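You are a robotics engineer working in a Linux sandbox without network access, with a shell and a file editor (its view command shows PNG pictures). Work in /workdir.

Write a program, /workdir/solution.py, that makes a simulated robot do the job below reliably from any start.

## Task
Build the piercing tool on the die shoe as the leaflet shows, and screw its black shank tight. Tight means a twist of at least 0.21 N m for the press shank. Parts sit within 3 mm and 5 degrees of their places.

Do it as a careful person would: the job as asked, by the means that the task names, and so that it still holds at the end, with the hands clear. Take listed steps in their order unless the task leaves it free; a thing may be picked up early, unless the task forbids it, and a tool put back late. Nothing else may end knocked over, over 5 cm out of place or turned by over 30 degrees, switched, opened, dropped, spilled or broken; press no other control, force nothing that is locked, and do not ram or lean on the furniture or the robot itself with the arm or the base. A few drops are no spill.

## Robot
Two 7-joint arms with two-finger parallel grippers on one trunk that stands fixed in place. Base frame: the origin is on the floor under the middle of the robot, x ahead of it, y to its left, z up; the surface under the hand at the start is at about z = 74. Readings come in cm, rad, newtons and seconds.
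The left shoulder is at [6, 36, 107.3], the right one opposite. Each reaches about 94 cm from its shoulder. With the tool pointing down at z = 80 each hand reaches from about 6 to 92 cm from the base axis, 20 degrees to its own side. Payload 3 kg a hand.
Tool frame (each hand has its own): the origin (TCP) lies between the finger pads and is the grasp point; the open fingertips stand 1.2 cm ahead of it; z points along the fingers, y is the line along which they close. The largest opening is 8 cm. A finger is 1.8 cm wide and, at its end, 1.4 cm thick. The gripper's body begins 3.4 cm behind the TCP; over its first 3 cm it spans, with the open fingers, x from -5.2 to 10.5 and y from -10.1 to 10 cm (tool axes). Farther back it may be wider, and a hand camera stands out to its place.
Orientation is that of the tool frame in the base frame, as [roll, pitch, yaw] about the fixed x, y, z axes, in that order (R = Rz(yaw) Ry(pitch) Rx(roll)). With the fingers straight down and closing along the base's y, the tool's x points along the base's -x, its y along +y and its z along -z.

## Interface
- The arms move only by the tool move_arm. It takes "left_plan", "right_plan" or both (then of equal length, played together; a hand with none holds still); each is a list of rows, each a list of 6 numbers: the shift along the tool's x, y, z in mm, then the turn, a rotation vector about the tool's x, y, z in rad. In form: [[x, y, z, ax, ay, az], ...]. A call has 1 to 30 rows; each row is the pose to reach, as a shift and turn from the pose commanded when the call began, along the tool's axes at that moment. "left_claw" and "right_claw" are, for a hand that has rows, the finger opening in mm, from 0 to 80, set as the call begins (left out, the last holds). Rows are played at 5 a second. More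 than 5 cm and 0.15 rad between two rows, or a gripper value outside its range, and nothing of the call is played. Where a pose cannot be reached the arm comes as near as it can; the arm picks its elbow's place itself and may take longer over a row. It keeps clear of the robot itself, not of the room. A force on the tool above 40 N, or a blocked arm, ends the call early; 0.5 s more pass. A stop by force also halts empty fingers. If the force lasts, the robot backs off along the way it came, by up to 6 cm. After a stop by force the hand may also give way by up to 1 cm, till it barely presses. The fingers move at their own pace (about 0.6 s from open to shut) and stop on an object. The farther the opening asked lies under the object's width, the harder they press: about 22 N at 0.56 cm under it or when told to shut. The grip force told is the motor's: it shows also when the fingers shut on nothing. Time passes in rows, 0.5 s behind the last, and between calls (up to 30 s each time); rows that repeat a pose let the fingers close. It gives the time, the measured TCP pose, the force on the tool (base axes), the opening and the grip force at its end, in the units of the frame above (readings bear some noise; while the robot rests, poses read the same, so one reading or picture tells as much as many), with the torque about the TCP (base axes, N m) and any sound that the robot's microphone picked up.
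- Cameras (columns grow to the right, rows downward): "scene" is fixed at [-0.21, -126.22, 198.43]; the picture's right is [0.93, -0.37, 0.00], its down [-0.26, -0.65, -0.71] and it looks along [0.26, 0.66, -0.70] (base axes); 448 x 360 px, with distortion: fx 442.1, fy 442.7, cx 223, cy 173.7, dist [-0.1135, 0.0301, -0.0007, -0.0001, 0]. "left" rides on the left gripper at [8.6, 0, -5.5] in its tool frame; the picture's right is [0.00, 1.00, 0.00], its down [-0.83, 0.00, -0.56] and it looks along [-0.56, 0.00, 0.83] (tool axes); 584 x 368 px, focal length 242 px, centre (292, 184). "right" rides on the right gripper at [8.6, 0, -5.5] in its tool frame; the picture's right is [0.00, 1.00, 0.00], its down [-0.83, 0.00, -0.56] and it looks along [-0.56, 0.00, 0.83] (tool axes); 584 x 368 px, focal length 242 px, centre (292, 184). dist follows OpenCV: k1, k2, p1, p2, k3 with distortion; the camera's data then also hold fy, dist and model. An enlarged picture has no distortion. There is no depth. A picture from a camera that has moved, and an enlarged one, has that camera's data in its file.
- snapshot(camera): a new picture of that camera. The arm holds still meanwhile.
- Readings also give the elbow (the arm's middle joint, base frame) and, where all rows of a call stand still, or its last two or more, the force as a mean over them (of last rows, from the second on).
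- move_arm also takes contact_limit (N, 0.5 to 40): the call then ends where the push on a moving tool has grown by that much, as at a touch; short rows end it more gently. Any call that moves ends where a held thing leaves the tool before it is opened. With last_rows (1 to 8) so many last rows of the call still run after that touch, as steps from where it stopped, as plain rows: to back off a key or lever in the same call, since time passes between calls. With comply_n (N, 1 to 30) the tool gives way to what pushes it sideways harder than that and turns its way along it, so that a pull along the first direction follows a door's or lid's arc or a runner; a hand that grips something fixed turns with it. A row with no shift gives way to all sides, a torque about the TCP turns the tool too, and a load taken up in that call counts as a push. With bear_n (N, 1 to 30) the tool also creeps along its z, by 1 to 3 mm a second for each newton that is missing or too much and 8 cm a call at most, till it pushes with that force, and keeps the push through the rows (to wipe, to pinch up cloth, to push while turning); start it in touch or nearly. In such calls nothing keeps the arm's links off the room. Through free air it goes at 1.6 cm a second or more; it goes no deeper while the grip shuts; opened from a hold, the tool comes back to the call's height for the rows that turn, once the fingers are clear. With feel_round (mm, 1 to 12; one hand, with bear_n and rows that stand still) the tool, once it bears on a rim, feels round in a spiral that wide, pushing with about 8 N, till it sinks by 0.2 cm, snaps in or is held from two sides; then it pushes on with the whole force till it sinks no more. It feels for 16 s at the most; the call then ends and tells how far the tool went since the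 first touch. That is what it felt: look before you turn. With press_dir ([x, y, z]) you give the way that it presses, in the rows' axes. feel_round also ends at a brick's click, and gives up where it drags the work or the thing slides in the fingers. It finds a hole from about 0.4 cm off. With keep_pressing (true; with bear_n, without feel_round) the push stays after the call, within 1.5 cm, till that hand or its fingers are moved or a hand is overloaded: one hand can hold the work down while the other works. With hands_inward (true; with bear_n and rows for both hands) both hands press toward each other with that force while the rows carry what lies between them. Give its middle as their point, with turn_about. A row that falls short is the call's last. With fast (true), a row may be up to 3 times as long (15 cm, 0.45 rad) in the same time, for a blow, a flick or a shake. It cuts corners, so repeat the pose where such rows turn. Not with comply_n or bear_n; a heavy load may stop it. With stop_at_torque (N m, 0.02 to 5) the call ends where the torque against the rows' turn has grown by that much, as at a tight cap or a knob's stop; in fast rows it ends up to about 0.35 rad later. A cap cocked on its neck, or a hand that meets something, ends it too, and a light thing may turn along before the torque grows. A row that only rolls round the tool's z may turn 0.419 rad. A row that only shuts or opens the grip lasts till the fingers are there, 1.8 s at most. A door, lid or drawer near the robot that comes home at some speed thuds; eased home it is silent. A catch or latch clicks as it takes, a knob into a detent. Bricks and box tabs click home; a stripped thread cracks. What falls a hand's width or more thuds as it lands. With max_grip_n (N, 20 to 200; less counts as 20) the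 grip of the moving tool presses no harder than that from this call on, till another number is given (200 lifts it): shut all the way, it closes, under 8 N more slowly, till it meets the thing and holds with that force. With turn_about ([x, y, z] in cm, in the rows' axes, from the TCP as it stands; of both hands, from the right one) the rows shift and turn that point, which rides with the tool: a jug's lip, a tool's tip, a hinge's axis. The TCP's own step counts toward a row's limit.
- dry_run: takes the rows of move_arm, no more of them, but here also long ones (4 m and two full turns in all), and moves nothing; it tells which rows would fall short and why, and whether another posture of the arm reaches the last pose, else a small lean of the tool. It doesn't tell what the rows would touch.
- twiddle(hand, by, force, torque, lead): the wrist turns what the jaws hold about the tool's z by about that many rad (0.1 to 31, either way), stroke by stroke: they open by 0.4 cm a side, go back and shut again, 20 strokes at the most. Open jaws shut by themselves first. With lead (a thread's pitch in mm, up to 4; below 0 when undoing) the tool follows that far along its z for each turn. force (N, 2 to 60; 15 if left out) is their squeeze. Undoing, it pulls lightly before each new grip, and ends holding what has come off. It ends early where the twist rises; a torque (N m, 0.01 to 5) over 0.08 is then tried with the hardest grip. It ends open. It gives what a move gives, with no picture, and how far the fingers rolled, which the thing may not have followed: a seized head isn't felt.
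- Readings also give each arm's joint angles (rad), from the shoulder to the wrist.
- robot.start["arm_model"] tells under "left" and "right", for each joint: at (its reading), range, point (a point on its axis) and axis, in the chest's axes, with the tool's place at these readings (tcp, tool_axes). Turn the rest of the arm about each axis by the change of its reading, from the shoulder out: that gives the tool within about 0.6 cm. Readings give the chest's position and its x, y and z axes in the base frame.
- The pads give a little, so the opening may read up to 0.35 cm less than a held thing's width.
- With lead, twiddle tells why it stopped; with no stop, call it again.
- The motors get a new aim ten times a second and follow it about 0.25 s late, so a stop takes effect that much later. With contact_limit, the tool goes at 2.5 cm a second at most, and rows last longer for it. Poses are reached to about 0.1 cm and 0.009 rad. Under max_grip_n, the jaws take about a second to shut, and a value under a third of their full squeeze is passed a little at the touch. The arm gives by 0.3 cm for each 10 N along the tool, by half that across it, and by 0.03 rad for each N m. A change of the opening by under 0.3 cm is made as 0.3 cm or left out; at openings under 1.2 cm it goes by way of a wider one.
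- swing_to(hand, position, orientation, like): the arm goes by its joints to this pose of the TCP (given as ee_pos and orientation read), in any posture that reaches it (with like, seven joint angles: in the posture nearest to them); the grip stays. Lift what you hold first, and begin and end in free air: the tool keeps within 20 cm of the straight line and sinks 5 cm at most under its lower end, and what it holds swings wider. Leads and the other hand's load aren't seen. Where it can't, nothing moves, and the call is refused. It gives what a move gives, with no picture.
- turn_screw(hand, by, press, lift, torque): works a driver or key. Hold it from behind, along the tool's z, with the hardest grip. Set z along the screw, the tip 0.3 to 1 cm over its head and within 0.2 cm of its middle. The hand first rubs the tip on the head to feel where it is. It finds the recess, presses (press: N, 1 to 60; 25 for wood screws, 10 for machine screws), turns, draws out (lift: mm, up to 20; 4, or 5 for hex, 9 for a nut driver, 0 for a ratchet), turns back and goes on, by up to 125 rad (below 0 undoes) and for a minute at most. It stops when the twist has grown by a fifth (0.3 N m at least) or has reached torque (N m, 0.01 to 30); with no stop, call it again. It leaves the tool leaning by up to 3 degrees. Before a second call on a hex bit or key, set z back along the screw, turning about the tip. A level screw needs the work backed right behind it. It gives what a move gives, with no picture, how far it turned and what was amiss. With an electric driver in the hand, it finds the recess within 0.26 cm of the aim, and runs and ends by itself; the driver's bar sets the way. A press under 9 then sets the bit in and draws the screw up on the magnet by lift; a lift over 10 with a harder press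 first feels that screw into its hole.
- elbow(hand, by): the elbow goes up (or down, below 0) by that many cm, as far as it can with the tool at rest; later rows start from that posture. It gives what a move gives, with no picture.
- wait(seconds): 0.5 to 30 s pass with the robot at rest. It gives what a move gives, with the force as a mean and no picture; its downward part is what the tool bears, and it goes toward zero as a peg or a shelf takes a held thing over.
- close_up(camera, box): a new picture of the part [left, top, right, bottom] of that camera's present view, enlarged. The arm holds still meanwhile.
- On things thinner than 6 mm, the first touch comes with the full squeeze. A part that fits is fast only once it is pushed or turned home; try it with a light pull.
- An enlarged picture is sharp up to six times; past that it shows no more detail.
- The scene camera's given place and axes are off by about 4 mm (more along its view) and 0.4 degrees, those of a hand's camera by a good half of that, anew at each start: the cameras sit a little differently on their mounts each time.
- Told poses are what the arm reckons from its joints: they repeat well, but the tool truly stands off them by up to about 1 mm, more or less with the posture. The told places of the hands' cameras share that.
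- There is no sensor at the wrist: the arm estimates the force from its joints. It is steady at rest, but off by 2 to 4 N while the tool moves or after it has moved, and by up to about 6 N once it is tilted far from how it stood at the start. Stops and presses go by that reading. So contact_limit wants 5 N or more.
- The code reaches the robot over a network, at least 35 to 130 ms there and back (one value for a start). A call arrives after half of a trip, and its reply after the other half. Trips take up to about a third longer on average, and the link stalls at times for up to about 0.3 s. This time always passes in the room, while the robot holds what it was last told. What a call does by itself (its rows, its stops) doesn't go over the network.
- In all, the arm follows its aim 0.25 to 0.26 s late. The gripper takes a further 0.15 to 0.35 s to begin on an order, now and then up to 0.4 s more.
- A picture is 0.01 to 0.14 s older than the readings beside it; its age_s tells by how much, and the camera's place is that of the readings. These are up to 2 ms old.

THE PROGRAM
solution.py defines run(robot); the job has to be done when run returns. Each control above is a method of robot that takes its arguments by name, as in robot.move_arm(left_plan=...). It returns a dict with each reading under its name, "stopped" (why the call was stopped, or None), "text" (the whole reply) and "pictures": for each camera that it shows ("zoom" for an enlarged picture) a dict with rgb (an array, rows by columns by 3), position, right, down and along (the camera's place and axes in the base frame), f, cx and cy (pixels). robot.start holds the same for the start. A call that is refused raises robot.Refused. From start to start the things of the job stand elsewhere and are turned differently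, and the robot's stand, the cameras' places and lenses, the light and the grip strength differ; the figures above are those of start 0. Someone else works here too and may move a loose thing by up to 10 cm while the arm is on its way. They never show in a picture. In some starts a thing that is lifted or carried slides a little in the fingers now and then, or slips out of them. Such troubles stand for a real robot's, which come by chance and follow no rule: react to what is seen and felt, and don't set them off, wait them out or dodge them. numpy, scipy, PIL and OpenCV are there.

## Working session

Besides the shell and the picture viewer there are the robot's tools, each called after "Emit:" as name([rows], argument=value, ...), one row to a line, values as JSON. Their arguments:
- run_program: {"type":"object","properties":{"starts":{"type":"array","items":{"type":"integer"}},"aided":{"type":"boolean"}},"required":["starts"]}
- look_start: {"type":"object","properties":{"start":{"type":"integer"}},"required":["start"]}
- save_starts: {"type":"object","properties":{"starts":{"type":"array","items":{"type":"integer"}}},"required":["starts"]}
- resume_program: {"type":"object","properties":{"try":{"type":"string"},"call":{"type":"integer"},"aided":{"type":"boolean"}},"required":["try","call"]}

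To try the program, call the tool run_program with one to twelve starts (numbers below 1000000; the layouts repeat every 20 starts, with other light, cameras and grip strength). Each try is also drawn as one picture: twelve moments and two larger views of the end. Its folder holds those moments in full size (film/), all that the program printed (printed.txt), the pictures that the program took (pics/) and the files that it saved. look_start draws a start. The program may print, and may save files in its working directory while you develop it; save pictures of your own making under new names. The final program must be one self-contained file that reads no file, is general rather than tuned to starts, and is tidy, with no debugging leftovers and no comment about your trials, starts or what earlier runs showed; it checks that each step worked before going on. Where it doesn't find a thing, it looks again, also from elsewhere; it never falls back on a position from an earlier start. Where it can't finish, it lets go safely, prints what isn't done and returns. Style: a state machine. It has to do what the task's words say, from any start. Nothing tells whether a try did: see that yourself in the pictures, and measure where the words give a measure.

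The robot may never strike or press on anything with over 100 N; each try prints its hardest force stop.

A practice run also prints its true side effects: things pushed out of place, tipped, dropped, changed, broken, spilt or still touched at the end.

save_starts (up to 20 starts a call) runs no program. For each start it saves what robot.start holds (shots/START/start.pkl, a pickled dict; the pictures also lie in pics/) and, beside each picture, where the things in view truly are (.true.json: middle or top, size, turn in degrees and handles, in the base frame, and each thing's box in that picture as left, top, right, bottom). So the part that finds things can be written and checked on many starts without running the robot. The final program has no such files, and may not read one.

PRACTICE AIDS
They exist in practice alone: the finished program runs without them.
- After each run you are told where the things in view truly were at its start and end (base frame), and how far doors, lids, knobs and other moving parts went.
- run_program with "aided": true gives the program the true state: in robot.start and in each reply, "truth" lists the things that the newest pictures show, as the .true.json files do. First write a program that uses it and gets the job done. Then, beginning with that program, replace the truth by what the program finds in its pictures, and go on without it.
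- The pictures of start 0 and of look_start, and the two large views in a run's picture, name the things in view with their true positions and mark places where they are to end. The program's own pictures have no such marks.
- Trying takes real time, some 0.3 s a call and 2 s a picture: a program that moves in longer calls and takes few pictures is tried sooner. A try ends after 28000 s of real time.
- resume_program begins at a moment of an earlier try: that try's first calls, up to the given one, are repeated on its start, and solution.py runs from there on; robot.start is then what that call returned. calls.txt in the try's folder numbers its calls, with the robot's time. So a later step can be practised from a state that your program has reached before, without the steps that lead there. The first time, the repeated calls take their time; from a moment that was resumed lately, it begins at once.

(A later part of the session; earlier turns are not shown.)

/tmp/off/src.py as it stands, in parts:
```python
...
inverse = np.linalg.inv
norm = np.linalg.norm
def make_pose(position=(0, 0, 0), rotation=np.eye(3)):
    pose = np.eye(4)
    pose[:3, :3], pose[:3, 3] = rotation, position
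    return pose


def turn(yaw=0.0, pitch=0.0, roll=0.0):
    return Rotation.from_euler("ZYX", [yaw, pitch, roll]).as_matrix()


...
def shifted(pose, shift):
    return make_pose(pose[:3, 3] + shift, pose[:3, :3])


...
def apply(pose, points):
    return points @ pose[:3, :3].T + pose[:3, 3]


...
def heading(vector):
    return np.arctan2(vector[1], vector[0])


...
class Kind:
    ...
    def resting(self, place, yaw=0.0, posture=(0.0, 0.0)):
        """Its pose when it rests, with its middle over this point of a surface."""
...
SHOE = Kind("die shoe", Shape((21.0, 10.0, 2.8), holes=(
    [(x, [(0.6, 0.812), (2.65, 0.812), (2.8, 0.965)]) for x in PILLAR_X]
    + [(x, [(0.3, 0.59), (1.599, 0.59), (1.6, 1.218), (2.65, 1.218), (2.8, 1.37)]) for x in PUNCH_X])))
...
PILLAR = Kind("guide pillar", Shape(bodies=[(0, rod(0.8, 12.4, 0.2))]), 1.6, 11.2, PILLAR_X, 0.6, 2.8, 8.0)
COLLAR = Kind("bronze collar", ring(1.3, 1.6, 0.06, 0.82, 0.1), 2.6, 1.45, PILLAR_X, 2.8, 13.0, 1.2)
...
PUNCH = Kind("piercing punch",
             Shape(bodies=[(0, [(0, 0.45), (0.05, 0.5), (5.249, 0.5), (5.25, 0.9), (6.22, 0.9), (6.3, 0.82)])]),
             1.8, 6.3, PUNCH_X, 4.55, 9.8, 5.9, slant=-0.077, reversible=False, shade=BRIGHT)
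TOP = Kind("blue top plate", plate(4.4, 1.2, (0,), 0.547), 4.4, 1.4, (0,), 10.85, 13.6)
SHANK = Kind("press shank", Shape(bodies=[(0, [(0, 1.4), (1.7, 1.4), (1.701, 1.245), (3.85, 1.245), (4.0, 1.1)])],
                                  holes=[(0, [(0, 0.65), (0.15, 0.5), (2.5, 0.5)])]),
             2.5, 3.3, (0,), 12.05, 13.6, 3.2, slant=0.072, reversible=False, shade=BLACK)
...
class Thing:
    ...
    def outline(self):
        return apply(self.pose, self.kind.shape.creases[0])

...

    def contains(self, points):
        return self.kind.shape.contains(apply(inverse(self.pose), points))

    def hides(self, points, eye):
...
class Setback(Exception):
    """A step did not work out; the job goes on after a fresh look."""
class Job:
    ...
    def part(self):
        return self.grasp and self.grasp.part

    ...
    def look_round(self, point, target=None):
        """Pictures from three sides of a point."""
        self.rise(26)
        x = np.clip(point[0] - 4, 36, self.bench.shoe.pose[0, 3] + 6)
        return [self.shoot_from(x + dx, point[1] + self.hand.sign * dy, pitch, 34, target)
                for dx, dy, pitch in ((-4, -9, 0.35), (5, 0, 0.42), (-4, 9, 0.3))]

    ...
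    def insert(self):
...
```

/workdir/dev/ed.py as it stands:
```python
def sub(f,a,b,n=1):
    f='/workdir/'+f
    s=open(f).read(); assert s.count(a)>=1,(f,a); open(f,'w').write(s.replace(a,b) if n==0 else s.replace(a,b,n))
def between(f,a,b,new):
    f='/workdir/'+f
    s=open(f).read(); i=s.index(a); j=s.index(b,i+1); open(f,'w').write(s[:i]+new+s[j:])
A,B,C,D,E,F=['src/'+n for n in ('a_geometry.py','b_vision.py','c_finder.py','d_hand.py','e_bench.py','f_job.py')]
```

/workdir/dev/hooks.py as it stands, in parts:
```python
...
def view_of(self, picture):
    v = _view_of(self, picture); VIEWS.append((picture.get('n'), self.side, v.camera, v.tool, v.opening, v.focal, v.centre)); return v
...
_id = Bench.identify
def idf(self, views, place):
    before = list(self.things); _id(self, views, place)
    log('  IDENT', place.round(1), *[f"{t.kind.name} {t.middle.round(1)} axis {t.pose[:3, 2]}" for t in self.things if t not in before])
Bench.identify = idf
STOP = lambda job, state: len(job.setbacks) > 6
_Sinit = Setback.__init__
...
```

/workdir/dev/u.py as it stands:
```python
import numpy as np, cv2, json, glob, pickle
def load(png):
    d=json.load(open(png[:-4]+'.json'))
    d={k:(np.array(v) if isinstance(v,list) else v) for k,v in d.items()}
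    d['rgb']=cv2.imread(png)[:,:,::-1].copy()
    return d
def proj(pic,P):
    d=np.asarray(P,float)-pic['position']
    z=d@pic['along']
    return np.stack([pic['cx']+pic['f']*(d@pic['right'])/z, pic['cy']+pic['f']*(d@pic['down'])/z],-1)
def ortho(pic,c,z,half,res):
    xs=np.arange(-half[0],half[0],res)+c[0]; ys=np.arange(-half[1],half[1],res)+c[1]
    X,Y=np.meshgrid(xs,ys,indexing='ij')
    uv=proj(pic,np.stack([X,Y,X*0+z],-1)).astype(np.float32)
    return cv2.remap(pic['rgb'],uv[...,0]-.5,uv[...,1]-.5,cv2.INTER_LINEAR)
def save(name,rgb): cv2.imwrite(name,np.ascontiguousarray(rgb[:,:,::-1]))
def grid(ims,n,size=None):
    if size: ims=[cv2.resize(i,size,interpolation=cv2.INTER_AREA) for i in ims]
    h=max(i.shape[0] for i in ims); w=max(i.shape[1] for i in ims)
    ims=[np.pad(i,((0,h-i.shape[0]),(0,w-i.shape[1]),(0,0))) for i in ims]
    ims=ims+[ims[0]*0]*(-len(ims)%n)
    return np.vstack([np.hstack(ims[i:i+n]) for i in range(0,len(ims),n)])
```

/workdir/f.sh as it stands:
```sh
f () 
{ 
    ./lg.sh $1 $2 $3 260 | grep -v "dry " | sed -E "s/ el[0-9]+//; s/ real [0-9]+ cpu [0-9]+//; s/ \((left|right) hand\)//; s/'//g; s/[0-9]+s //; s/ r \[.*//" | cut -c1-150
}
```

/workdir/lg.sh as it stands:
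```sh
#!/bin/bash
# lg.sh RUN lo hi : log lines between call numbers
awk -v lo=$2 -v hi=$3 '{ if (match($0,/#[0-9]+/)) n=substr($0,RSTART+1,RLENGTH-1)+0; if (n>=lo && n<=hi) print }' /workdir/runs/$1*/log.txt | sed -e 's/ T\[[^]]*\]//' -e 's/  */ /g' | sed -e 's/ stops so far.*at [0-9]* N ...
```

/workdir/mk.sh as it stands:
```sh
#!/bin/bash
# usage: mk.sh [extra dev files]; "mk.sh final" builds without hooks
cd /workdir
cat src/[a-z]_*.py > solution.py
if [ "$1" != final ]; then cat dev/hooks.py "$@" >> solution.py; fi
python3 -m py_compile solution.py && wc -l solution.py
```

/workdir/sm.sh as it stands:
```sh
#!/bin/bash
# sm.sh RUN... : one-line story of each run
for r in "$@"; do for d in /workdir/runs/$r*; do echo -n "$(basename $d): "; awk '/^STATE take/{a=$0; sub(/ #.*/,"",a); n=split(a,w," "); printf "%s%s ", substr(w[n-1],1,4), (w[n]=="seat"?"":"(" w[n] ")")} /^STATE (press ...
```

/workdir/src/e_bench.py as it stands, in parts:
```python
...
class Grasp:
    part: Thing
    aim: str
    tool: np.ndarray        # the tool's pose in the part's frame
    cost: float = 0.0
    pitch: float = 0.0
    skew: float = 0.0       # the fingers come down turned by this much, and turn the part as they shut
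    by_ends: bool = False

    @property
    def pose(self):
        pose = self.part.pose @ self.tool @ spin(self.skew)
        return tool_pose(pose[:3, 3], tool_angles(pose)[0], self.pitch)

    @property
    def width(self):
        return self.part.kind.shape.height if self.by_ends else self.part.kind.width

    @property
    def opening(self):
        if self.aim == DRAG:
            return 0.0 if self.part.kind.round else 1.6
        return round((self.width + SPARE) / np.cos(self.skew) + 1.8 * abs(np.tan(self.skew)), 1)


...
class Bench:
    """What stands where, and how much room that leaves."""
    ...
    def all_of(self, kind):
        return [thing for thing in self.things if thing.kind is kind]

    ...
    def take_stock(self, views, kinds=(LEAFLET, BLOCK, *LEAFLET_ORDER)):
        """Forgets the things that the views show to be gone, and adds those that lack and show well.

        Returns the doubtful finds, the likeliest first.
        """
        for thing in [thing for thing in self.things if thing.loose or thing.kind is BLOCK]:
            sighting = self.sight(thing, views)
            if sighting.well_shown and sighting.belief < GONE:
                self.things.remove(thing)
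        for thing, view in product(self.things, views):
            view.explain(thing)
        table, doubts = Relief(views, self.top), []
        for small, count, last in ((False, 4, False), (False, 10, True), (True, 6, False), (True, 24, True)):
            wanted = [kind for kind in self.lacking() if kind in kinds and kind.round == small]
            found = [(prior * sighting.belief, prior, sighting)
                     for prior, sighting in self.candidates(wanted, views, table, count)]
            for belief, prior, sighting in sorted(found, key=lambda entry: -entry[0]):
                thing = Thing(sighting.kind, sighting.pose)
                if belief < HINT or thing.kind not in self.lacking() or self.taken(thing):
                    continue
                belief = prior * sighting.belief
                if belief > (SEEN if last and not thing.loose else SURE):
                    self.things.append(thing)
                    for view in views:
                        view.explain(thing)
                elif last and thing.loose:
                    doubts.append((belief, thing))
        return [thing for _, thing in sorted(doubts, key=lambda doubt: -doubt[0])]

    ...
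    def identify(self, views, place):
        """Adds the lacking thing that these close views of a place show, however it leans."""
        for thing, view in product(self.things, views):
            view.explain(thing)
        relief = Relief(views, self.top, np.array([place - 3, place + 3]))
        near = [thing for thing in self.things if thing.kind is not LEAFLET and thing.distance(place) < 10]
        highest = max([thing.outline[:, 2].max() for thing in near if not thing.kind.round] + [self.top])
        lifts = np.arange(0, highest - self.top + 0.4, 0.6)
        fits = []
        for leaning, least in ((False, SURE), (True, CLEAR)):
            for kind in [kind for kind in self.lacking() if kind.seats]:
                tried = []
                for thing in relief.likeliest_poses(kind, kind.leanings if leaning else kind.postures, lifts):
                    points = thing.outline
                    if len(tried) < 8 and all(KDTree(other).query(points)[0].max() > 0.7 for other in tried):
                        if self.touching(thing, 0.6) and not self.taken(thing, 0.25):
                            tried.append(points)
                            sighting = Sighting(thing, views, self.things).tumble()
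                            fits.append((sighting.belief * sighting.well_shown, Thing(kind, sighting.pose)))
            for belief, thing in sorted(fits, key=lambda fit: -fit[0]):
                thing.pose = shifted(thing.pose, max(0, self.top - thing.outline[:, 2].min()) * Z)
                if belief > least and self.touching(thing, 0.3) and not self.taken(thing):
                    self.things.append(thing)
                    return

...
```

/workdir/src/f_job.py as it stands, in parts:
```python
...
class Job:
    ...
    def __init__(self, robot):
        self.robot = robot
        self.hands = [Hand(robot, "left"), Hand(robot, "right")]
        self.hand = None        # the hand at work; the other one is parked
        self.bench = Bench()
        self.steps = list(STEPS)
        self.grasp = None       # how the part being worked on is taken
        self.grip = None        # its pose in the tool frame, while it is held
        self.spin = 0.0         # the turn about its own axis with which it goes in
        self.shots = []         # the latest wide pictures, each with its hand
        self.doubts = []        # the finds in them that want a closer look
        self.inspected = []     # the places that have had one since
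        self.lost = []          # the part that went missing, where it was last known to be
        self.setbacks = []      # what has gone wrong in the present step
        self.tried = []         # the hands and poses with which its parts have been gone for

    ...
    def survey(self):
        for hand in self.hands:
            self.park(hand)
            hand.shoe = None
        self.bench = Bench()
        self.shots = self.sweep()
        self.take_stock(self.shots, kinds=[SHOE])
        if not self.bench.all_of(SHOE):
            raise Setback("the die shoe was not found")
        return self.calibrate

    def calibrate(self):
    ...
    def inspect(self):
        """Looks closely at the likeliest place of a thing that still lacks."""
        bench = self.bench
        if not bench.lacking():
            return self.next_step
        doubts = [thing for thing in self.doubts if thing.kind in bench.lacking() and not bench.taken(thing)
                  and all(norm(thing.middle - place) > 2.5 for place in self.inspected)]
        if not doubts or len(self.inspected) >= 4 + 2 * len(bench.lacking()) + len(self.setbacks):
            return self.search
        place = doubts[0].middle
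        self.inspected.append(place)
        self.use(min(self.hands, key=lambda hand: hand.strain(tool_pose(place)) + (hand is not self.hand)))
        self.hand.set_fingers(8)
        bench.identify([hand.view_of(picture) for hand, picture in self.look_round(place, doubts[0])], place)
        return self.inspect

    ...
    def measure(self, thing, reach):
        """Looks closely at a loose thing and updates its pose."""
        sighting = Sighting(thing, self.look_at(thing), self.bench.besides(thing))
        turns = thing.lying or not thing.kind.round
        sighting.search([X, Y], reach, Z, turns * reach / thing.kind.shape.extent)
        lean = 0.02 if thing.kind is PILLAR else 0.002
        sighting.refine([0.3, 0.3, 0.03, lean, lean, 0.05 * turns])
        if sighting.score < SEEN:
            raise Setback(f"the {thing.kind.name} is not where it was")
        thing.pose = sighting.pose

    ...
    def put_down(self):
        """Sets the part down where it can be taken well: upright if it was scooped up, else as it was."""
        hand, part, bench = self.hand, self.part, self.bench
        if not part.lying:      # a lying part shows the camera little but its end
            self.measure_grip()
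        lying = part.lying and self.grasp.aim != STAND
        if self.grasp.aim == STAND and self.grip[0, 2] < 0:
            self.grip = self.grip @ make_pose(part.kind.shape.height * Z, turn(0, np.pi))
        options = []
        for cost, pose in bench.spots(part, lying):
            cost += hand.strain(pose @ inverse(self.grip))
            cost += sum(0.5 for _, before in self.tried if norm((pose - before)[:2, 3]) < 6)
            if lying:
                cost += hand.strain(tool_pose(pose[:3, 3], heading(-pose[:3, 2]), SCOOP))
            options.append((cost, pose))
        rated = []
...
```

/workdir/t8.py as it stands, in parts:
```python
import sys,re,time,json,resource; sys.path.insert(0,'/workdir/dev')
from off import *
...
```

View /workdir/pics/m.png

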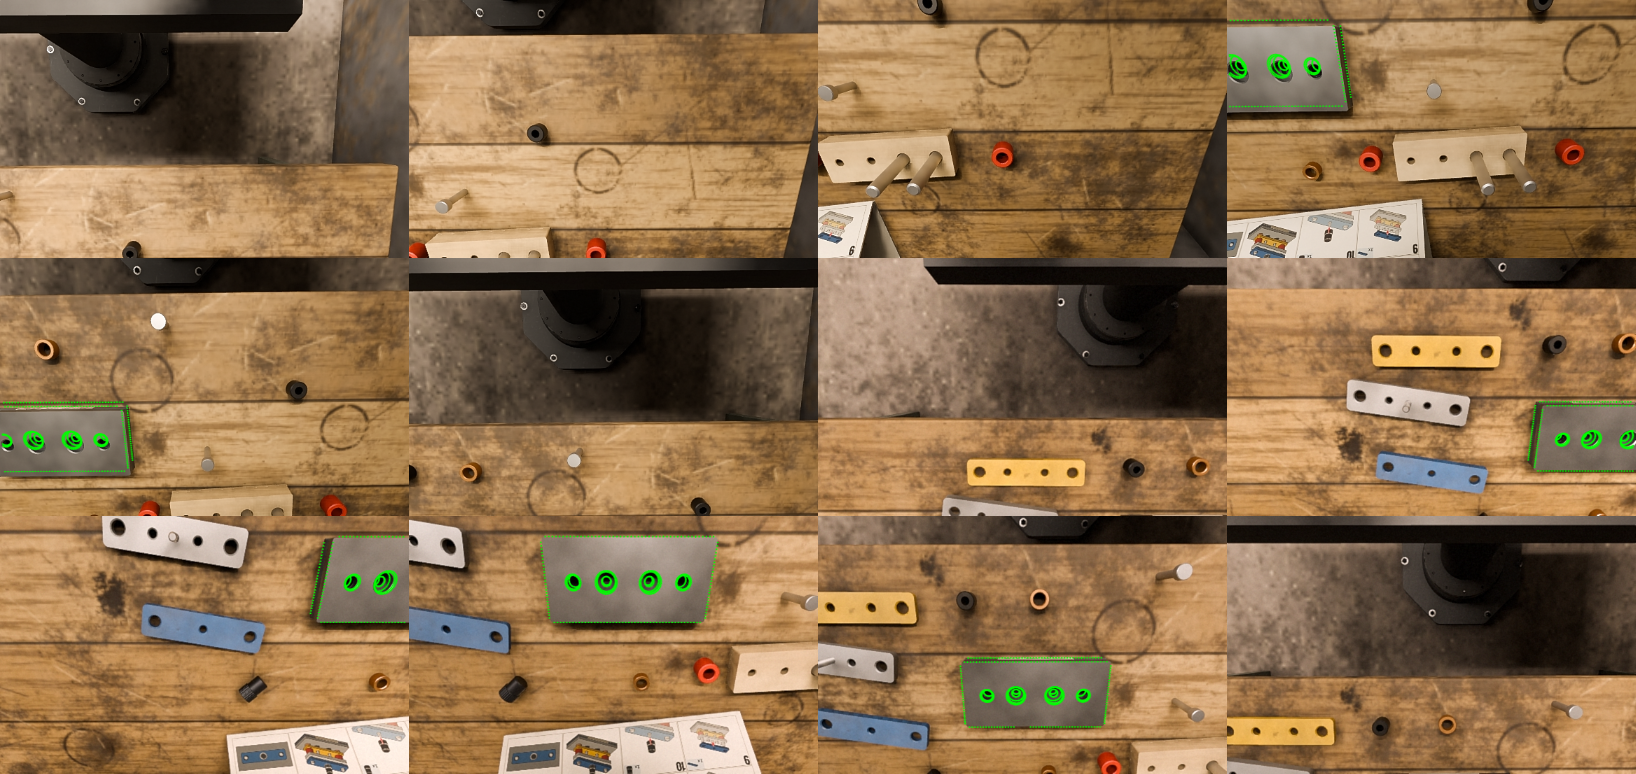

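```bash
cd /workdir && cat > /tmp/e2.py <<'EOF'
import sys; sys.path.insert(0,'/workdir/dev')
from ed import *
sub(F,'''        self.take_stock(self.shots, kinds=[SHOE])
        if not self.bench.all_of(SHOE):
            raise Setback("the die shoe was not found")
        return self.calibrate
''','''        for hands in (self.hands, self.hands[:1], self.hands[1:]):      # the two cameras do not agree yet
            self.take_stock([shot for shot in self.shots if shot[0] in hands], kinds=[SHOE])
            if self.bench.all_of(SHOE):
                return self.calibrate
        raise Setback("the die shoe was not found")
''')
sub(F,'''        place = doubts[0].middle
        self.inspected.append(place)
''','''        place = doubts[0].middle
''')
sub(F,'''        bench.identify([hand.view_of(picture) for hand, picture in self.look_round(place, doubts[0])], place)
''','''        if not bench.identify([hand.view_of(picture) for hand, picture in self.look_round(place, doubts[0])], place):
            self.inspected.append(place)
''')
sub(F,'''        self.inspected = []     # the places that have had one since''','''        self.inspected = []     # the places that have had one since, in vain''')
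sub(E,'''        """Adds the lacking thing that these close views of a place show, however it leans."""''','''        """Adds the lacking thing that these close views of a place show, however it leans; False if there is none."""''')
sub(E,'''                    self.things.append(thing)
                    return

''','''                    if thing.kind.reversible and thing.pose[2, 2] < 0:
                        thing.pose = thing.pose @ thing.kind.reversal
                    self.things.append(thing)
                    return True
        return False

''')
sub(A,'''    @property
    def postures(self):''','''    @property
    def reversal(self):
        """Its pose in its own frame when it is turned end for end."""
        return make_pose(self.shape.height * Z, turn(0, np.pi))

    @property
    def postures(self):''')
sub(F,'''self.grip = self.grip @ make_pose(part.kind.shape.height * Z, turn(0, np.pi))''','''self.grip = self.grip @ part.kind.reversal''')
sub(F,'''        lean = 0.02 if thing.kind is PILLAR else 0.002
''','''        askew = 0.12 < abs(thing.pose[2, 2]) < 0.99
        lean = 0.05 if askew else 0.02 if thing.kind is PILLAR else 0.002
''')
sub('dev/hooks.py','''before = list(self.things); _id(self, views, place)''','''before = list(self.things); ok = _id(self, views, place)''')
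sub('dev/hooks.py','''if t not in before])
Bench.identify''','''if t not in before])
    return ok
Bench.identify''')
EOF
python3 /tmp/e2.py && ./mk.sh && grep -n "IDENT" runs/036*/log.txt | grep -E "shank|punch |collar|spring|button" | cut -c1-160 | head -40
```

```text
1887 solution.py
runs/036_start44/log.txt:40:  IDENT [26.5 -5.6 75.4] press shank [26.4 -5.5 75.4] axis [ 0.89 -0.45 -0.09]
runs/036_start44/log.txt:112:  IDENT [42.2 -7.5 78. ] die button [42.6 -7.4 77.6] axis [-0.44 -0.11  0.89]
runs/036_start44/log.txt:141:  IDENT [42.6 -7.4 77.6] die button [42.6 -7.5 77.5] axis [ 0.37  0.07 -0.93]
runs/036_start44/log.txt:187:  IDENT [42.  -7.8 77.5] die button [42.1 -8.  77.2] axis [0.05 0.13 0.99]
runs/036_start44/log.txt:350:  IDENT [42.8  3.  78.1] bronze collar [41.9  2.  77.6] axis [-0.01  0.    1.  ]
runs/036_start44/log.txt:745:  IDENT [ 55.  -21.9  75.4] press shank [ 55.  -21.8  75.5] axis [-0.96  0.25 -0.13]
runs/036_start46/log.txt:41:  IDENT [ 68.3 -13.6  74.8] bronze collar [ 68.4 -13.5  74.8] axis [-0.02  0.01  1.  ]
runs/036_start46/log.txt:54:  IDENT [69.2  8.4 75.4] piercing punch [71.1 15.1 77.1] axis [0. 0. 1.]
runs/036_start46/log.txt:111:  IDENT [69.1  8.4 75.4] press shank [69.2  8.5 75.4] axis [ 0.1  -0.99 -0.07]
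runs/036_start46/log.txt:806:  IDENT [48.7 17.1 75.4] press shank [48.8 17.2 75.4] axis [-0.12 -0.99 -0.09]
runs/036_start47/log.txt:40:  IDENT [ 40.2 -13.5  75.4] press shank [ 40.1 -13.5  75.4] axis [-0.01  1.   -0.09]
runs/036_start47/log.txt:47:  IDENT [34.9 36.9 77.1] piercing punch [34.9 36.9 77.1] axis [ 0. -0.  1.]
runs/036_start47/log.txt:159:  IDENT [58.  19.8 74.7] piercing punch [57.3 20.6 74.8] axis [ 0.83 -0.55  0.09]
runs/036_start47/log.txt:350:  IDENT [31.9 10.7 74.8] bronze collar [30.7 10.6 75.3] axis [ 0.01 -1.   -0.01]
runs/036_start47/log.txt:656:  IDENT [ 38.6 -13.5  75.4] press shank [ 38.6 -13.5  75.4] axis [ 0.05  1.   -0.08]
runs/036_start48/log.txt:66:  IDENT [58.9 12.2 77.1] piercing punch [58.9 12.1 77.1] axis [0. 0. 1.]
runs/036_start48/log.txt:73:  IDENT [ 73.  -27.9  75.4] press shank [ 73.  -28.   75.5] axis [-0.65  0.74 -0.17]
runs/036_start48/log.txt:473:  IDENT [ 61.7 -14.2  77.6] bronze collar [ 61.8 -14.2  77.6] axis [-0.02 -0.02  1.  ]
runs/036_start48/log.txt:502:  IDENT [ 61.7 -14.3  77.6] bronze collar [ 61.8 -14.4  77.6] axis [0.   0.04 1.  ]
runs/036_start48/log.txt:677:  IDENT [65.8 -6.2 75.6] red spring [65.9 -6.2 75.6] axis [ 0.72 -0.69  0.01]
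runs/036_start48/log.txt:715:  IDENT [66.  -6.2 75.6] red spring [66.1 -6.2 75.6] axis [ 0.72 -0.69  0.01]
```

```bash
cd /workdir && cat > /tmp/e3.py <<'EOF'
import sys; sys.path.insert(0,'/workdir/dev')
from ed import *
sub(A,'''    def contains(self, points):
        return self.kind.shape.contains(apply(inverse(self.pose), points))
''','''    def settle(self, floor):
        """Gives it the nearest posture of rest if it is all but in it, and keeps it above the floor."""
        kind, middle = self.kind, self.middle
        if kind.reversible and self.pose[2, 2] < 0:
            self.pose = self.pose @ kind.reversal
        for posture in kind.postures:
            pose = kind.resting((0, 0, 0), heading(self.pose[:3, 2 if self.lying else 0]), posture)
            if norm((pose - self.pose)[:3, 2]) * kind.size < 0.25:
                self.pose = shifted(pose, middle - Thing(kind, pose).middle)
        self.pose = shifted(self.pose, max(0, floor - self.outline[:, 2].min()) * Z)

    def contains(self, points):
        return self.kind.shape.contains(apply(inverse(self.pose), points))
''')
sub(E,'''                thing.pose = shifted(thing.pose, max(0, self.top - thing.outline[:, 2].min()) * Z)
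''','''                thing.settle(self.top)
''')
sub(E,'''                    if thing.kind.reversible and thing.pose[2, 2] < 0:
                        thing.pose = thing.pose @ thing.kind.reversal
''','')
EOF
python3 /tmp/e3.py && ./mk.sh && cat > /tmp/t.py <<'EOF'
import sys; sys.path.insert(0,'/workdir/dev')
from off import *
for k,p in ((SHANK,(1.74,0)),(PUNCH,(1.45,0)),(COLLAR,(3.1,0)),(TOP,(0.01,0.01)),(TOP,(0.2,0)),(PILLAR,(1.6,0))):
    t=Thing(k,k.resting((40,3,73.9),0.7,p)); a=t.middle.copy(); t.settle(74); print(k.name,a,t.middle,t.pose[:3,2],t.pose[:3,0])
EOF
python3 /tmp/t.py
```

```text
1896 solution.py
press shank [40.    3.   75.44] [40.    3.   75.44] [ 0.76  0.64 -0.07] [-0.06 -0.05 -1.  ]
piercing punch [40.    3.   74.77] [40.    3.   74.77] [0.76 0.64 0.08] [ 0.06  0.05 -1.  ]
bronze collar [40.    3.   74.75] [40.   3.  74.8] [0. 0. 1.] [0.76 0.64 0.  ]
blue top plate [40.   3.  74.6] [40.   3.  74.6] [0. 0. 1.] [0.76 0.64 0.  ]
blue top plate [40.    3.   76.24] [40.    3.   76.34] [0.15 0.13 0.98] [ 0.75  0.63 -0.2 ]
guide pillar [40.    3.   74.87] [40.    3.   74.87] [-0.76 -0.64  0.  ] [-0. -0. -1.]
```

Emit:
run_program(starts=[50,51,53,54,55,59])

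```text
start 50: the program ran to its end; ended at 1013 s after 511 calls; force stops 0; side effects: none; picture: runs/037_start50/film.png
truly, at the start (base frame, cm): guide pillar middle [60.0, 27.9, 80.8], turned -86.0 degrees; die button middle [52.9, 19.6, 75.2], turned -91.0 degrees; bronze pillar collar middle [49.9, 11.3, 74.8], turned -168.0 degrees; red rubber spring middle [32.4, 9.7, 75.5], turned 147.0 degrees; piercing punch middle [58.9, 35.4, 77.1], turned 0.0 degrees; guide pillar middle [60.3, 23.1, 80.8], turned -86.0 degrees; die button middle [58.7, 4.0, 75.2], turned 70.0 degrees; bronze pillar collar middle [40.4, 29.7, 74.8], turned -32.0 degrees; red rubber spring middle [38.0, 19.8, 75.5], turned -141.0 degrees; piercing punch middle [47.6, 26.3, 77.1], turned 6.0 degrees; yellow stripper plate middle [30.3, -6.1, 74.5], turned -88.0 degrees; punch plate middle [40.5, -29.3, 76.6], turned 145.0 degrees; blue top plate middle [65.3, -35.4, 74.6], turned -180.0 degrees; press shank middle [37.3, -10.1, 75.4], turned -36.0 degrees; pillar block middle [60.4, 20.7, 75.7], turned -86.0 degrees; leaflet middle [81.0, -3.9, 87.3], turned -97.0 degrees
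truly, at the end (base frame, cm): guide pillar middle [47.1, 2.0, 80.8], turned -26.0 degrees; die button middle [47.0, -2.2, 76.8], turned -136.0 degrees; bronze pillar collar middle [47.0, -12.0, 77.6], turned -49.0 degrees; piercing punch middle [46.9, -7.8, 81.7], turned -32.0 degrees; guide pillar middle [46.9, -12.0, 80.8], turned -25.0 degrees; die button middle [47.0, -7.9, 76.8], turned 149.0 degrees; red rubber spring middle [47.1, 2.0, 80.9], turned -48.0 degrees; piercing punch middle [47.1, -2.2, 81.7], turned 4.0 degrees; yellow stripper plate middle [47.0, -5.0, 78.9], turned -91.0 degrees; punch plate middle [47.0, -5.0, 85.0], turned 88.0 degrees; blue top plate middle [47.0, -5.0, 85.5], turned -92.0 degrees; press shank middle [47.0, -5.0, 88.1], turned 157.0 degrees
setback 254 the yellow stripper plate slipped out
setback 416 the press shank is not where it was
setback 453 the press shank is not where it was

start 51: the program ran to its end; ended at 655 s after 411 calls; force stops 1, the hardest at 43 N; side effects: die shank is still touched; die pillar1 is still touched; picture: runs/037_start51/film.png
truly, at the start (base frame, cm): guide pillar middle [57.3, 19.9, 80.8], turned -93.0 degrees; die button middle [33.0, -13.5, 75.2], turned -107.0 degrees; bronze pillar collar middle [54.5, -15.4, 74.8], turned 19.0 degrees; red rubber spring middle [49.3, 32.5, 75.5], turned 112.0 degrees; piercing punch middle [48.8, 15.3, 77.1], turned -155.0 degrees; guide pillar middle [57.0, 15.1, 80.8], turned -93.0 degrees; die button middle [35.5, 2.8, 75.2], turned -66.0 degrees; bronze pillar collar middle [38.7, 32.5, 74.8], turned 3.0 degrees; red rubber spring middle [35.1, 24.2, 75.5], turned -169.0 degrees; piercing punch middle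 [41.1, 3.3, 77.1], turned 50.0 degrees; yellow stripper plate middle [31.0, -28.9, 74.5], turned 98.0 degrees; punch plate middle [39.4, -39.8, 76.6], turned -87.0 degrees; blue top plate middle [53.0, -47.8, 74.6], turned 125.0 degrees; press shank middle [46.9, -30.9, 75.4], turned 54.0 degrees; pillar block middle [56.9, 12.7, 75.7], turned -93.0 degrees; die shoe middle [42.0, -15.0, 75.4], turned -90.0 degrees
truly, at the end (base frame, cm): guide pillar middle [42.1, -8.0, 80.8], turned -31.0 degrees; bronze pillar collar middle [42.0, -8.0, 77.6], turned -27.0 degrees; red rubber spring middle [42.1, -7.9, 80.9], turned 158.0 degrees; piercing punch middle [42.1, -12.2, 81.7], turned -171.0 degrees; guide pillar middle [42.0, -22.0, 80.8], turned -45.0 degrees; red rubber spring middle [42.0, -22.0, 80.9], turned 85.0 degrees; yellow stripper plate middle [42.0, -15.0, 78.9], turned 90.0 degrees; punch plate middle [42.1, -15.0, 85.0], turned -91.0 degrees; blue top plate middle [42.0, -15.0, 85.5], turned -90.0 degrees; press shank middle [40.3, -42.0, 81.1], turned 43.0 degrees; die shoe middle [42.0, -15.0, 75.4], turned -90.0 degrees; leaflet middle [75.3, -22.8, 87.3], turned -83.0 degrees
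setback 393 the arm was stopped on its way
setback 396 the arm was stopped on its way
setback 399 the arm was stopped on its way
setback 402 the arm was stopped on its way
setback 405 the arm was stopped on its way
setback 408 the arm was stopped on its way
setback 411 the arm was stopped on its way

start 53: the program ran to its end; ended at 672 s after 422 calls; force stops 0; side effects: die shank is still touched; die pillar1 is still touched; picture: runs/037_start53/film.png
truly, at the start (base frame, cm): guide pillar middle [70.5, 22.2, 80.8], turned -98.0 degrees; die button middle [44.7, 28.4, 75.2], turned -89.0 degrees; bronze pillar collar middle [70.2, -0.5, 74.8], turned -35.0 degrees; red rubber spring middle [42.0, 8.2, 75.5], turned -110.0 degrees; piercing punch middle [60.4, 4.2, 77.1], turned 136.0 degrees; guide pillar middle [69.8, 17.5, 80.8], turned -98.0 degrees; die button middle [51.7, 14.8, 75.2], turned 78.0 degrees; bronze pillar collar middle [44.9, 0.2, 74.8], turned -118.0 degrees; red rubber spring middle [48.6, 20.9, 75.5], turned 63.0 degrees; piercing punch middle [73.9, -17.1, 77.1], turned -79.0 degrees; yellow stripper plate middle [43.8, -41.6, 74.5], turned 58.0 degrees; punch plate middle [54.0, -35.0, 76.6], turned -90.0 degrees; blue top plate middle [70.2, -37.6, 74.6], turned 169.0 degrees; press shank middle [44.1, -22.4, 75.4], turned 41.0 degrees; die shoe middle [57.0, -10.0, 75.4], turned -90.0 degrees; pillar block middle [69.5, 15.1, 75.7], turned -98.0 degrees
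truly, at the end (base frame, cm): guide pillar middle [57.0, -3.0, 80.8], turned -31.0 degrees; bronze pillar collar middle [57.0, -17.0, 77.6], turned -155.0 degrees; red rubber spring middle [57.0, -3.0, 80.9], turned 165.0 degrees; piercing punch middle [57.0, -7.2, 81.7], turned 92.0 degrees; guide pillar middle [57.1, -16.9, 80.8], turned -31.0 degrees; die button middle [57.0, -7.2, 76.8], turned 1.0 degrees; bronze pillar collar middle [57.0, -3.0, 77.6], turned -47.0 degrees; red rubber spring middle [57.1, -16.9, 80.9], turned -44.0 degrees; piercing punch middle [57.1, -12.8, 81.7], turned -64.0 degrees; yellow stripper plate middle [57.0, -10.0, 78.9], turned 90.0 degrees; punch plate middle [57.1, -9.9, 85.0], turned -89.0 degrees; blue top plate middle [57.1, -9.9, 85.5], turned -89.0 degrees; press shank middle [53.9, -35.6, 78.0], turned 55.0 degrees; die shoe middle [57.0, -10.0, 75.4], turned -90.0 degrees; leaflet middle [88.1, -9.7, 87.3], turned -85.0 degrees
setback 404 the arm was stopped on its way
setback 407 the arm was stopped on its way
setback 410 the arm was stopped on its way
setback 413 the arm was stopped on its way
setback 416 the arm was stopped on its way
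setback 419 the arm was stopped on its way
setback 422 the arm was stopped on its way

start 54: the program ran to its end; ended at 756 s after 427 calls; force stops 0; side effects: none; picture: runs/037_start54/film.png
truly, at the start (base frame, cm): guide pillar middle [65.6, 30.5, 80.8], turned -84.0 degrees; die button middle [56.0, 14.7, 75.2], turned -42.0 degrees; bronze pillar collar middle [43.4, -4.6, 74.8], turned -176.0 degrees; red rubber spring middle [41.4, 30.0, 75.5], turned 12.0 degrees; piercing punch middle [41.1, 12.1, 77.1], turned 165.0 degrees; guide pillar middle [66.1, 25.7, 80.8], turned -84.0 degrees; die button middle [37.2, -2.3, 75.2], turned -6.0 degrees; bronze pillar collar middle [61.1, 1.1, 74.8], turned -8.0 degrees; red rubber spring middle [51.6, 23.8, 75.5], turned 81.0 degrees; piercing punch middle [61.0, -14.9, 77.1], turned -155.0 degrees; yellow stripper plate middle [36.7, -30.2, 74.5], turned 95.0 degrees; punch plate middle [45.9, -29.9, 76.6], turned 89.0 degrees; blue top plate middle [64.4, -28.9, 74.6], turned 83.0 degrees; press shank middle [69.8, -13.6, 75.4], turned 68.0 degrees; pillar block middle [66.3, 23.3, 75.7], turned -84.0 degrees; die shoe middle [52.0, -5.0, 75.4], turned -90.0 degrees
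truly, at the end (base frame, cm): guide pillar middle [51.9, -12.0, 80.8], turned -30.0 degrees; die button middle [52.0, -7.9, 76.8], turned -60.0 degrees; red rubber spring middle [51.9, -12.0, 80.9], turned 75.0 degrees; guide pillar middle [52.0, 2.0, 80.8], turned -30.0 degrees; bronze pillar collar middle [52.0, -12.0, 77.6], turned 157.0 degrees; red rubber spring middle [52.0, 2.1, 80.9], turned 137.0 degrees; yellow stripper plate middle [52.0, -5.0, 78.9], turned 90.0 degrees; punch plate middle [52.0, -5.0, 85.0], turned 89.0 degrees; blue top plate middle [51.9, -5.0, 85.5], turned 89.0 degrees; press shank middle [52.0, -5.0, 88.1], turned 55.0 degrees

start 55: the program ran to its end; ended at 1155 s after 531 calls; force stops 0; side effects: none; picture: runs/037_start55/film.png
truly, at the start (base frame, cm): guide pillar middle [44.9, 37.7, 80.8], turned -87.0 degrees; die button middle [32.0, 5.8, 75.2], turned 177.0 degrees; bronze pillar collar middle [52.0, -4.1, 74.8], turned -3.0 degrees; red rubber spring middle [29.4, -0.9, 75.5], turned -95.0 degrees; piercing punch middle [66.5, 37.9, 77.1], turned 88.0 degrees; guide pillar middle [45.1, 32.9, 80.8], turned -87.0 degrees; bronze pillar collar middle [52.1, 12.1, 74.8], turned 64.0 degrees; red rubber spring middle [43.3, 14.3, 75.5], turned -100.0 degrees; piercing punch middle [37.3, 18.6, 77.1], turned 127.0 degrees; yellow stripper plate middle [31.7, -16.8, 74.5], turned 97.0 degrees; punch plate middle [39.0, -25.0, 76.6], turned -90.0 degrees; blue top plate middle [57.4, -18.0, 74.6], turned -85.0 degrees; press shank middle [45.7, -16.3, 75.4], turned 118.0 degrees; leaflet middle [76.3, -1.9, 87.3], turned -96.0 degrees; pillar block middle [45.3, 30.5, 75.7], turned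 -87.0 degrees; die shoe middle [42.0, 0.0, 75.4], turned -90.0 degrees
truly, at the end (base frame, cm): guide pillar middle [41.8, -7.0, 80.8], turned -45.0 degrees; bronze pillar collar middle [41.9, -7.0, 77.6], turned 14.0 degrees; red rubber spring middle [42.1, 7.1, 80.9], turned 43.0 degrees; piercing punch middle [42.1, 2.8, 81.7], turned 55.0 degrees; guide pillar middle [42.1, 7.0, 80.8], turned -28.0 degrees; bronze pillar collar middle [42.0, 7.0, 77.6], turned 80.0 degrees; red rubber spring middle [41.8, -7.0, 80.9], turned -13.0 degrees; yellow stripper plate middle [42.0, 0.0, 78.9], turned 89.0 degrees; punch plate middle [42.0, 0.0, 85.0], turned -92.0 degrees; blue top plate middle [42.0, 0.0, 85.5], turned -92.0 degrees; press shank middle [42.0, 0.0, 88.1], turned -39.0 degrees
setback 412 the press shank is not where it was
setback 470 the press shank is not where it was

start 59: the program ran to its end; ended at 689 s after 439 calls; force stops 0; side effects: die shank is still touched; die pillar1 is still touched; picture: runs/037_start59/film.png
truly, at the start (base frame, cm): guide pillar middle [56.5, 33.5, 80.8], turned -92.0 degrees; die button middle [27.1, -4.2, 75.2], turned 113.0 degrees; bronze pillar collar middle [64.9, 44.0, 74.8], turned 34.0 degrees; red rubber spring middle [37.3, 12.0, 75.5], turned -120.0 degrees; piercing punch middle [51.8, 18.8, 77.1], turned -116.0 degrees; guide pillar middle [56.4, 28.7, 80.8], turned -92.0 degrees; die button middle [41.3, 31.4, 75.2], turned 99.0 degrees; bronze pillar collar middle [46.3, 15.7, 74.8], turned -109.0 degrees; red rubber spring middle [69.3, 29.6, 75.5], turned -92.0 degrees; piercing punch middle [37.9, 47.0, 77.1], turned 81.0 degrees; yellow stripper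 plate middle [32.7, -19.4, 74.5], turned 99.0 degrees; punch plate middle [49.6, -34.6, 76.6], turned -93.0 degrees; blue top plate middle [60.7, -18.8, 74.6], turned -80.0 degrees; press shank middle [60.6, 9.1, 75.4], turned -131.0 degrees; die shoe middle [47.0, 0.0, 75.4], turned -90.0 degrees; pillar block middle [56.3, 26.3, 75.7], turned -92.0 degrees
truly, at the end (base frame, cm): guide pillar middle [47.0, 7.0, 80.8], turned -32.0 degrees; bronze pillar collar middle [47.0, 7.0, 77.6], turned 34.0 degrees; red rubber spring middle [47.0, -7.0, 80.9], turned -62.0 degrees; piercing punch middle [47.0, 2.8, 81.7], turned -131.0 degrees; guide pillar middle [47.0, -7.0, 80.8], turned -45.0 degrees; die button middle [47.0, 2.8, 76.8], turned 160.0 degrees; bronze pillar collar middle [47.0, -7.0, 77.6], turned -4.0 degrees; red rubber spring middle [46.9, 7.0, 80.9], turned -44.0 degrees; piercing punch middle [47.0, -2.8, 81.7], turned 36.0 degrees; yellow stripper plate middle [47.0, 0.0, 78.9], turned 90.0 degrees; punch plate middle [47.0, 0.0, 85.0], turned -90.0 degrees; blue top plate middle [47.0, 0.0, 85.5], turned -90.0 degrees; press shank middle [45.1, -25.5, 78.5], turned 36.0 degrees; die shoe middle [47.0, 0.0, 75.4], turned -90.0 degrees
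setback 90 the die button is not where it was
setback 164 the arm was stopped on its way
setback 421 the arm was stopped on its way
setback 424 the arm was stopped on its way
setback 427 the arm was stopped on its way
setback 430 the arm was stopped on its way
setback 433 the arm was stopped on its way
setback 436 the arm was stopped on its way
setback 439 the arm was stopped on its way
```

```bash
cd /workdir && ./sm.sh 037; . ./f.sh; ./lg.sh 037_start51 378 399 330 | grep -v "dry "; echo; ./lg.sh 037_start53 396 407 330| grep -v "dry "
```

```text
037_start50: i i i i butt <press> butt <press> shan(move) pill pill coll coll plat [yellow stripper plate slipped out #254] i plat spri spri <back_off> plat punc punc plat [press shank is not where it was #415] i i shan(move) [press shank is not where it was #452] i i shan(stand) shan <finish> 
037_start51: i i i i butt <press> butt <press> pill pill coll coll plat spri spri plat punc punc plat shan(move) shan(stand) [arm was stopped on its way #393] [arm was stopped on its way #396] [arm was stopped on its way #399] [arm was stopped on its way #402] [arm was stopped on its way #405] [arm was stopped on its way #408] [arm was stopped on its way #411] 
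037_start53: i i i i butt <press> butt <press> pill pill coll coll plat spri spri plat punc punc plat shan(move) shan(stand) [arm was stopped on its way #404] [arm was stopped on its way #407] [arm was stopped on its way #410] [arm was stopped on its way #413] [arm was stopped on its way #416] [arm was stopped on its way #419] [arm was stopped on its way #422] 
037_start54: i i i i butt <press> butt <press> pill pill coll coll plat spri spri plat punc punc plat shan(move) shan(stand) shan <finish> 
037_start55: i i i i butt <press> butt <press> pill pill coll coll plat spri spri <back_off> plat punc punc plat shan(move) shan(move) [press shank is not where it was #411] i i shan(move) shan(move) [press shank is not where it was #469] i i shan(stand) shan <finish> 
037_start59: i i i i butt [die button is not where it was #89] i butt <press> butt <press> pill [arm was stopped on its way #164] i pill pill coll coll plat spri spri plat punc punc plat shan(move) shan(stand) [arm was stopped on its way #421] [arm was stopped on its way #424] [arm was stopped on its way #427] [arm was stopped on its way #430] [arm was stopped on its way #433] [arm was stopped on its way #436] [arm was stopped on its way #439] 
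 #378 599s r p[ 49.12 -38.92 76.74] a[-0.39 1. -0.16] F[ 1.8 -1.5 1.9] o4.0 g29.5 el130
 #379 600s r {'contact_limit': 8} p[ 49.12 -38.93 75.51] a[-0.39 0.8 0.06] F[ 1.5 -1.9 4. ] o4.0 g28.7 el129
 #380 602s r {'right_claw': 47.0} p[ 49.1 -38.94 75.51] a[-0.39 1. 0.06] F[ 0.3 -2.6 1.2] o4.7 g0.0 el129
 #381 604s r p[ 49.12 -38.91 91.43] a[-0.39 1. 0.06] F[ 2.1 -1.3 0.2] o4.7 g0.1 el137
STATE next_step press shank move #381 real 794 cpu 89
STATE approach press shank stand #382 real 794 cpu 89
 #383 606s r {'right_claw': 37.0} p[ 49.12 -38.91 91.44] a[-0.39 1. 0.06] F[ 2.1 -1.2 0.2] o3.7 g0.2 el137
 #384 609s r p[ 48.63 -40.05 89.01] a[ 1.18 0.3 -0.16] F[ 2.3 -1.5 0.4] o3.7 g0.0 el139
 SEE measure press shank sc 0.54 n [210] at [ 49.81 -37.17 75.51] d [-0.05 -0.06 -0. ] r [-0. 0. 0.31]
STATE take press shank stand #385 real 797 cpu 89
 #386 611s r p[ 48.64 -40.17 80.15] a[ 1.18 -55.5 0.56] F[ 0.9 -0.2 4.1] o3.7 g0.1 el134
 SEE measure press shank sc 0.79 n [222] at [ 49.78 -37.2 75.52] d [-0.03 -0.02 0.01] r [-0.06 0.02 -0.17]
 #388 612s r p[ 48.49 -40.15 78.67] a[ 1.17 -56.4 -0.04] F[-0.3 -0.3 3.7] o3.7 g0.1 el134
 #389 614s r {'contact_limit': 12} p[ 48.58 -40.19 75.7 ] a[ 1.17 -56.4 -0.04] F[-0.3 -0.6 2.7] o3.7 g0.0 el131
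 #390 615s r {'right_claw': 0.0, 'max_grip_n': 200} p[ 48.6 -40.2 75.71] a[ 1.18 -56.4 0.06] F[ 0.5 -0.8 2.8] o2.44 g28.5 el131
 #391 617s r p[ 48.59 -40.1 79.25] a[ 1.18 -56.2 0.06] F[ 1.6 -0.4 -0.4] o2.44 g29.1 el134
STATE put_down press shank stand #391 real 804 cpu 89
 #393 623s r p[ 41.49 -41.49 80.32] a[ 0.82 86.8 -1.26] F[ 1.7 -1.7 -2.6] o2.44 g29.1 el122 the right forearm leant on something, up to 29 N stopped in row 14 (right hand): the arm was blocked (forearm on something outside); the commanded pose is now the measured one
SETBACK the arm was stopped on its way
STATE recover press shank stand #393 real 817 cpu 92
 #394 624s r p[ 41.49 -41.46 81.76] a[ 0.83 86.5 -1.06] F[ 1.9 -2.4 -4. ] o2.44 g29.3 el123 the right forearm leant on something, up to 11 N
STATE put_down press shank stand #394 real 820 cpu 92
 #396 628s r p[ 41.1 -41.58 81.63] a[ 0.79 98.1 -1.56] F[ 1.9 -4.4 -5. ] o2.44 g29.2 el121 the right forearm leant on something, up to 42 N stopped in row 4 (right hand): the arm was blocked (forearm on something outside); the commanded pose is now the measured one
SETBACK the arm was stopped on its way
STATE recover press shank stand #396 real 830 cpu 95
 #397 629s r p[ 40.99 -41.58 83.07] a[ 0.79 98.1 -1.56] F[ 1.2 -3.4 -5.2] o2.44 g29.2 el122 the right forearm leant on something, up to 11 N
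STATE put_down press shank stand #397 real 834 cpu 95
 #399 633s r p[ 40.47 -41.68 82.73] a[ 0.78 107. -0.56] F[ 2.1 -2.4 -3.3] o2.44 g29.0 el120 the right forearm leant on something, up to 28 N stopped in row 4 (right hand): the arm was blocked (forearm on something outside); the commanded pose is now the measured one
SETBACK the arm was stopped on its way
STATE recover press shank stand #399 real 844 cpu 98

STATE take press shank stand #396 real 826 cpu 94
 #397 625s r p[49.6 15.06 80.26] a[ 0.39 -55.8 -0.36] F[0.9 1.9 1.5] o3.72 g0.1 el124
 SEE measure press shank sc 0.66 n [220] at [52.59 16.32 75.53] d [-0. -0.02 -0.04] r [ 0.01 -0.02 -0.28]
 #399 626s r p[49.67 15.15 78.81] a[ 0.39 -55.8 -0.36] F[1.8 2.4 2. ] o3.72 g0.1 el123
 #400 628s r {'contact_limit': 12} p[49.69 15.09 75.69] a[ 0.39 -55.8 -0.56] F[1.4 1.3 1.7] o3.72 g0.0 el121
 #401 629s r {'right_claw': 0.0, 'max_grip_n': 200} p[49.65 15.11 75.7 ] a[ 0.39 -55.8 0.16] F[0.9 1.8 1.8] o2.42 g27.4 el121
 #402 631s r p[49.63 15.06 79.19] a[ 0.39 -55.8 0.16] F[ 1.2 1. -1.9] o2.42 g27.4 el123
STATE put_down press shank stand #402 real 833 cpu 95
 #404 640s r p[ 54.5 -35.22 79.45] a[ 0.78 108. -0.46] F[-3.2 -3.5 -1.3] o2.42 g27.1 el121 the right forearm leant on something, up to 39 N stopped in row 22 (right hand): the arm was blocked (forearm on something outside); the commanded pose is now the measured one
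SETBACK the arm was stopped on its way
STATE recover press shank stand #404 real 851 cpu 98
 #405 640s r p[ 54.43 -35.3 80.94] a[ 0.78 108.2 -0.36] F[-3.5 -3.4 -1.6] o2.42 g27.1 el122 the right forearm leant on something, up to 10 N
STATE put_down press shank stand #405 real 855 cpu 98
 #407 645s r p[ 54.2 -35.37 79.44] a[ 0.79 108.4 0.36] F[-3.7 -2.8 -1.2] o2.42 g27.4 el122 the right forearm leant on something, up to 20 N stopped in row 5 (right hand): the arm was blocked (forearm on something outside); the commanded pose is now the measured one
SETBACK the arm was stopped on its way
STATE recover press shank stand #407 real 865 cpu 101
```

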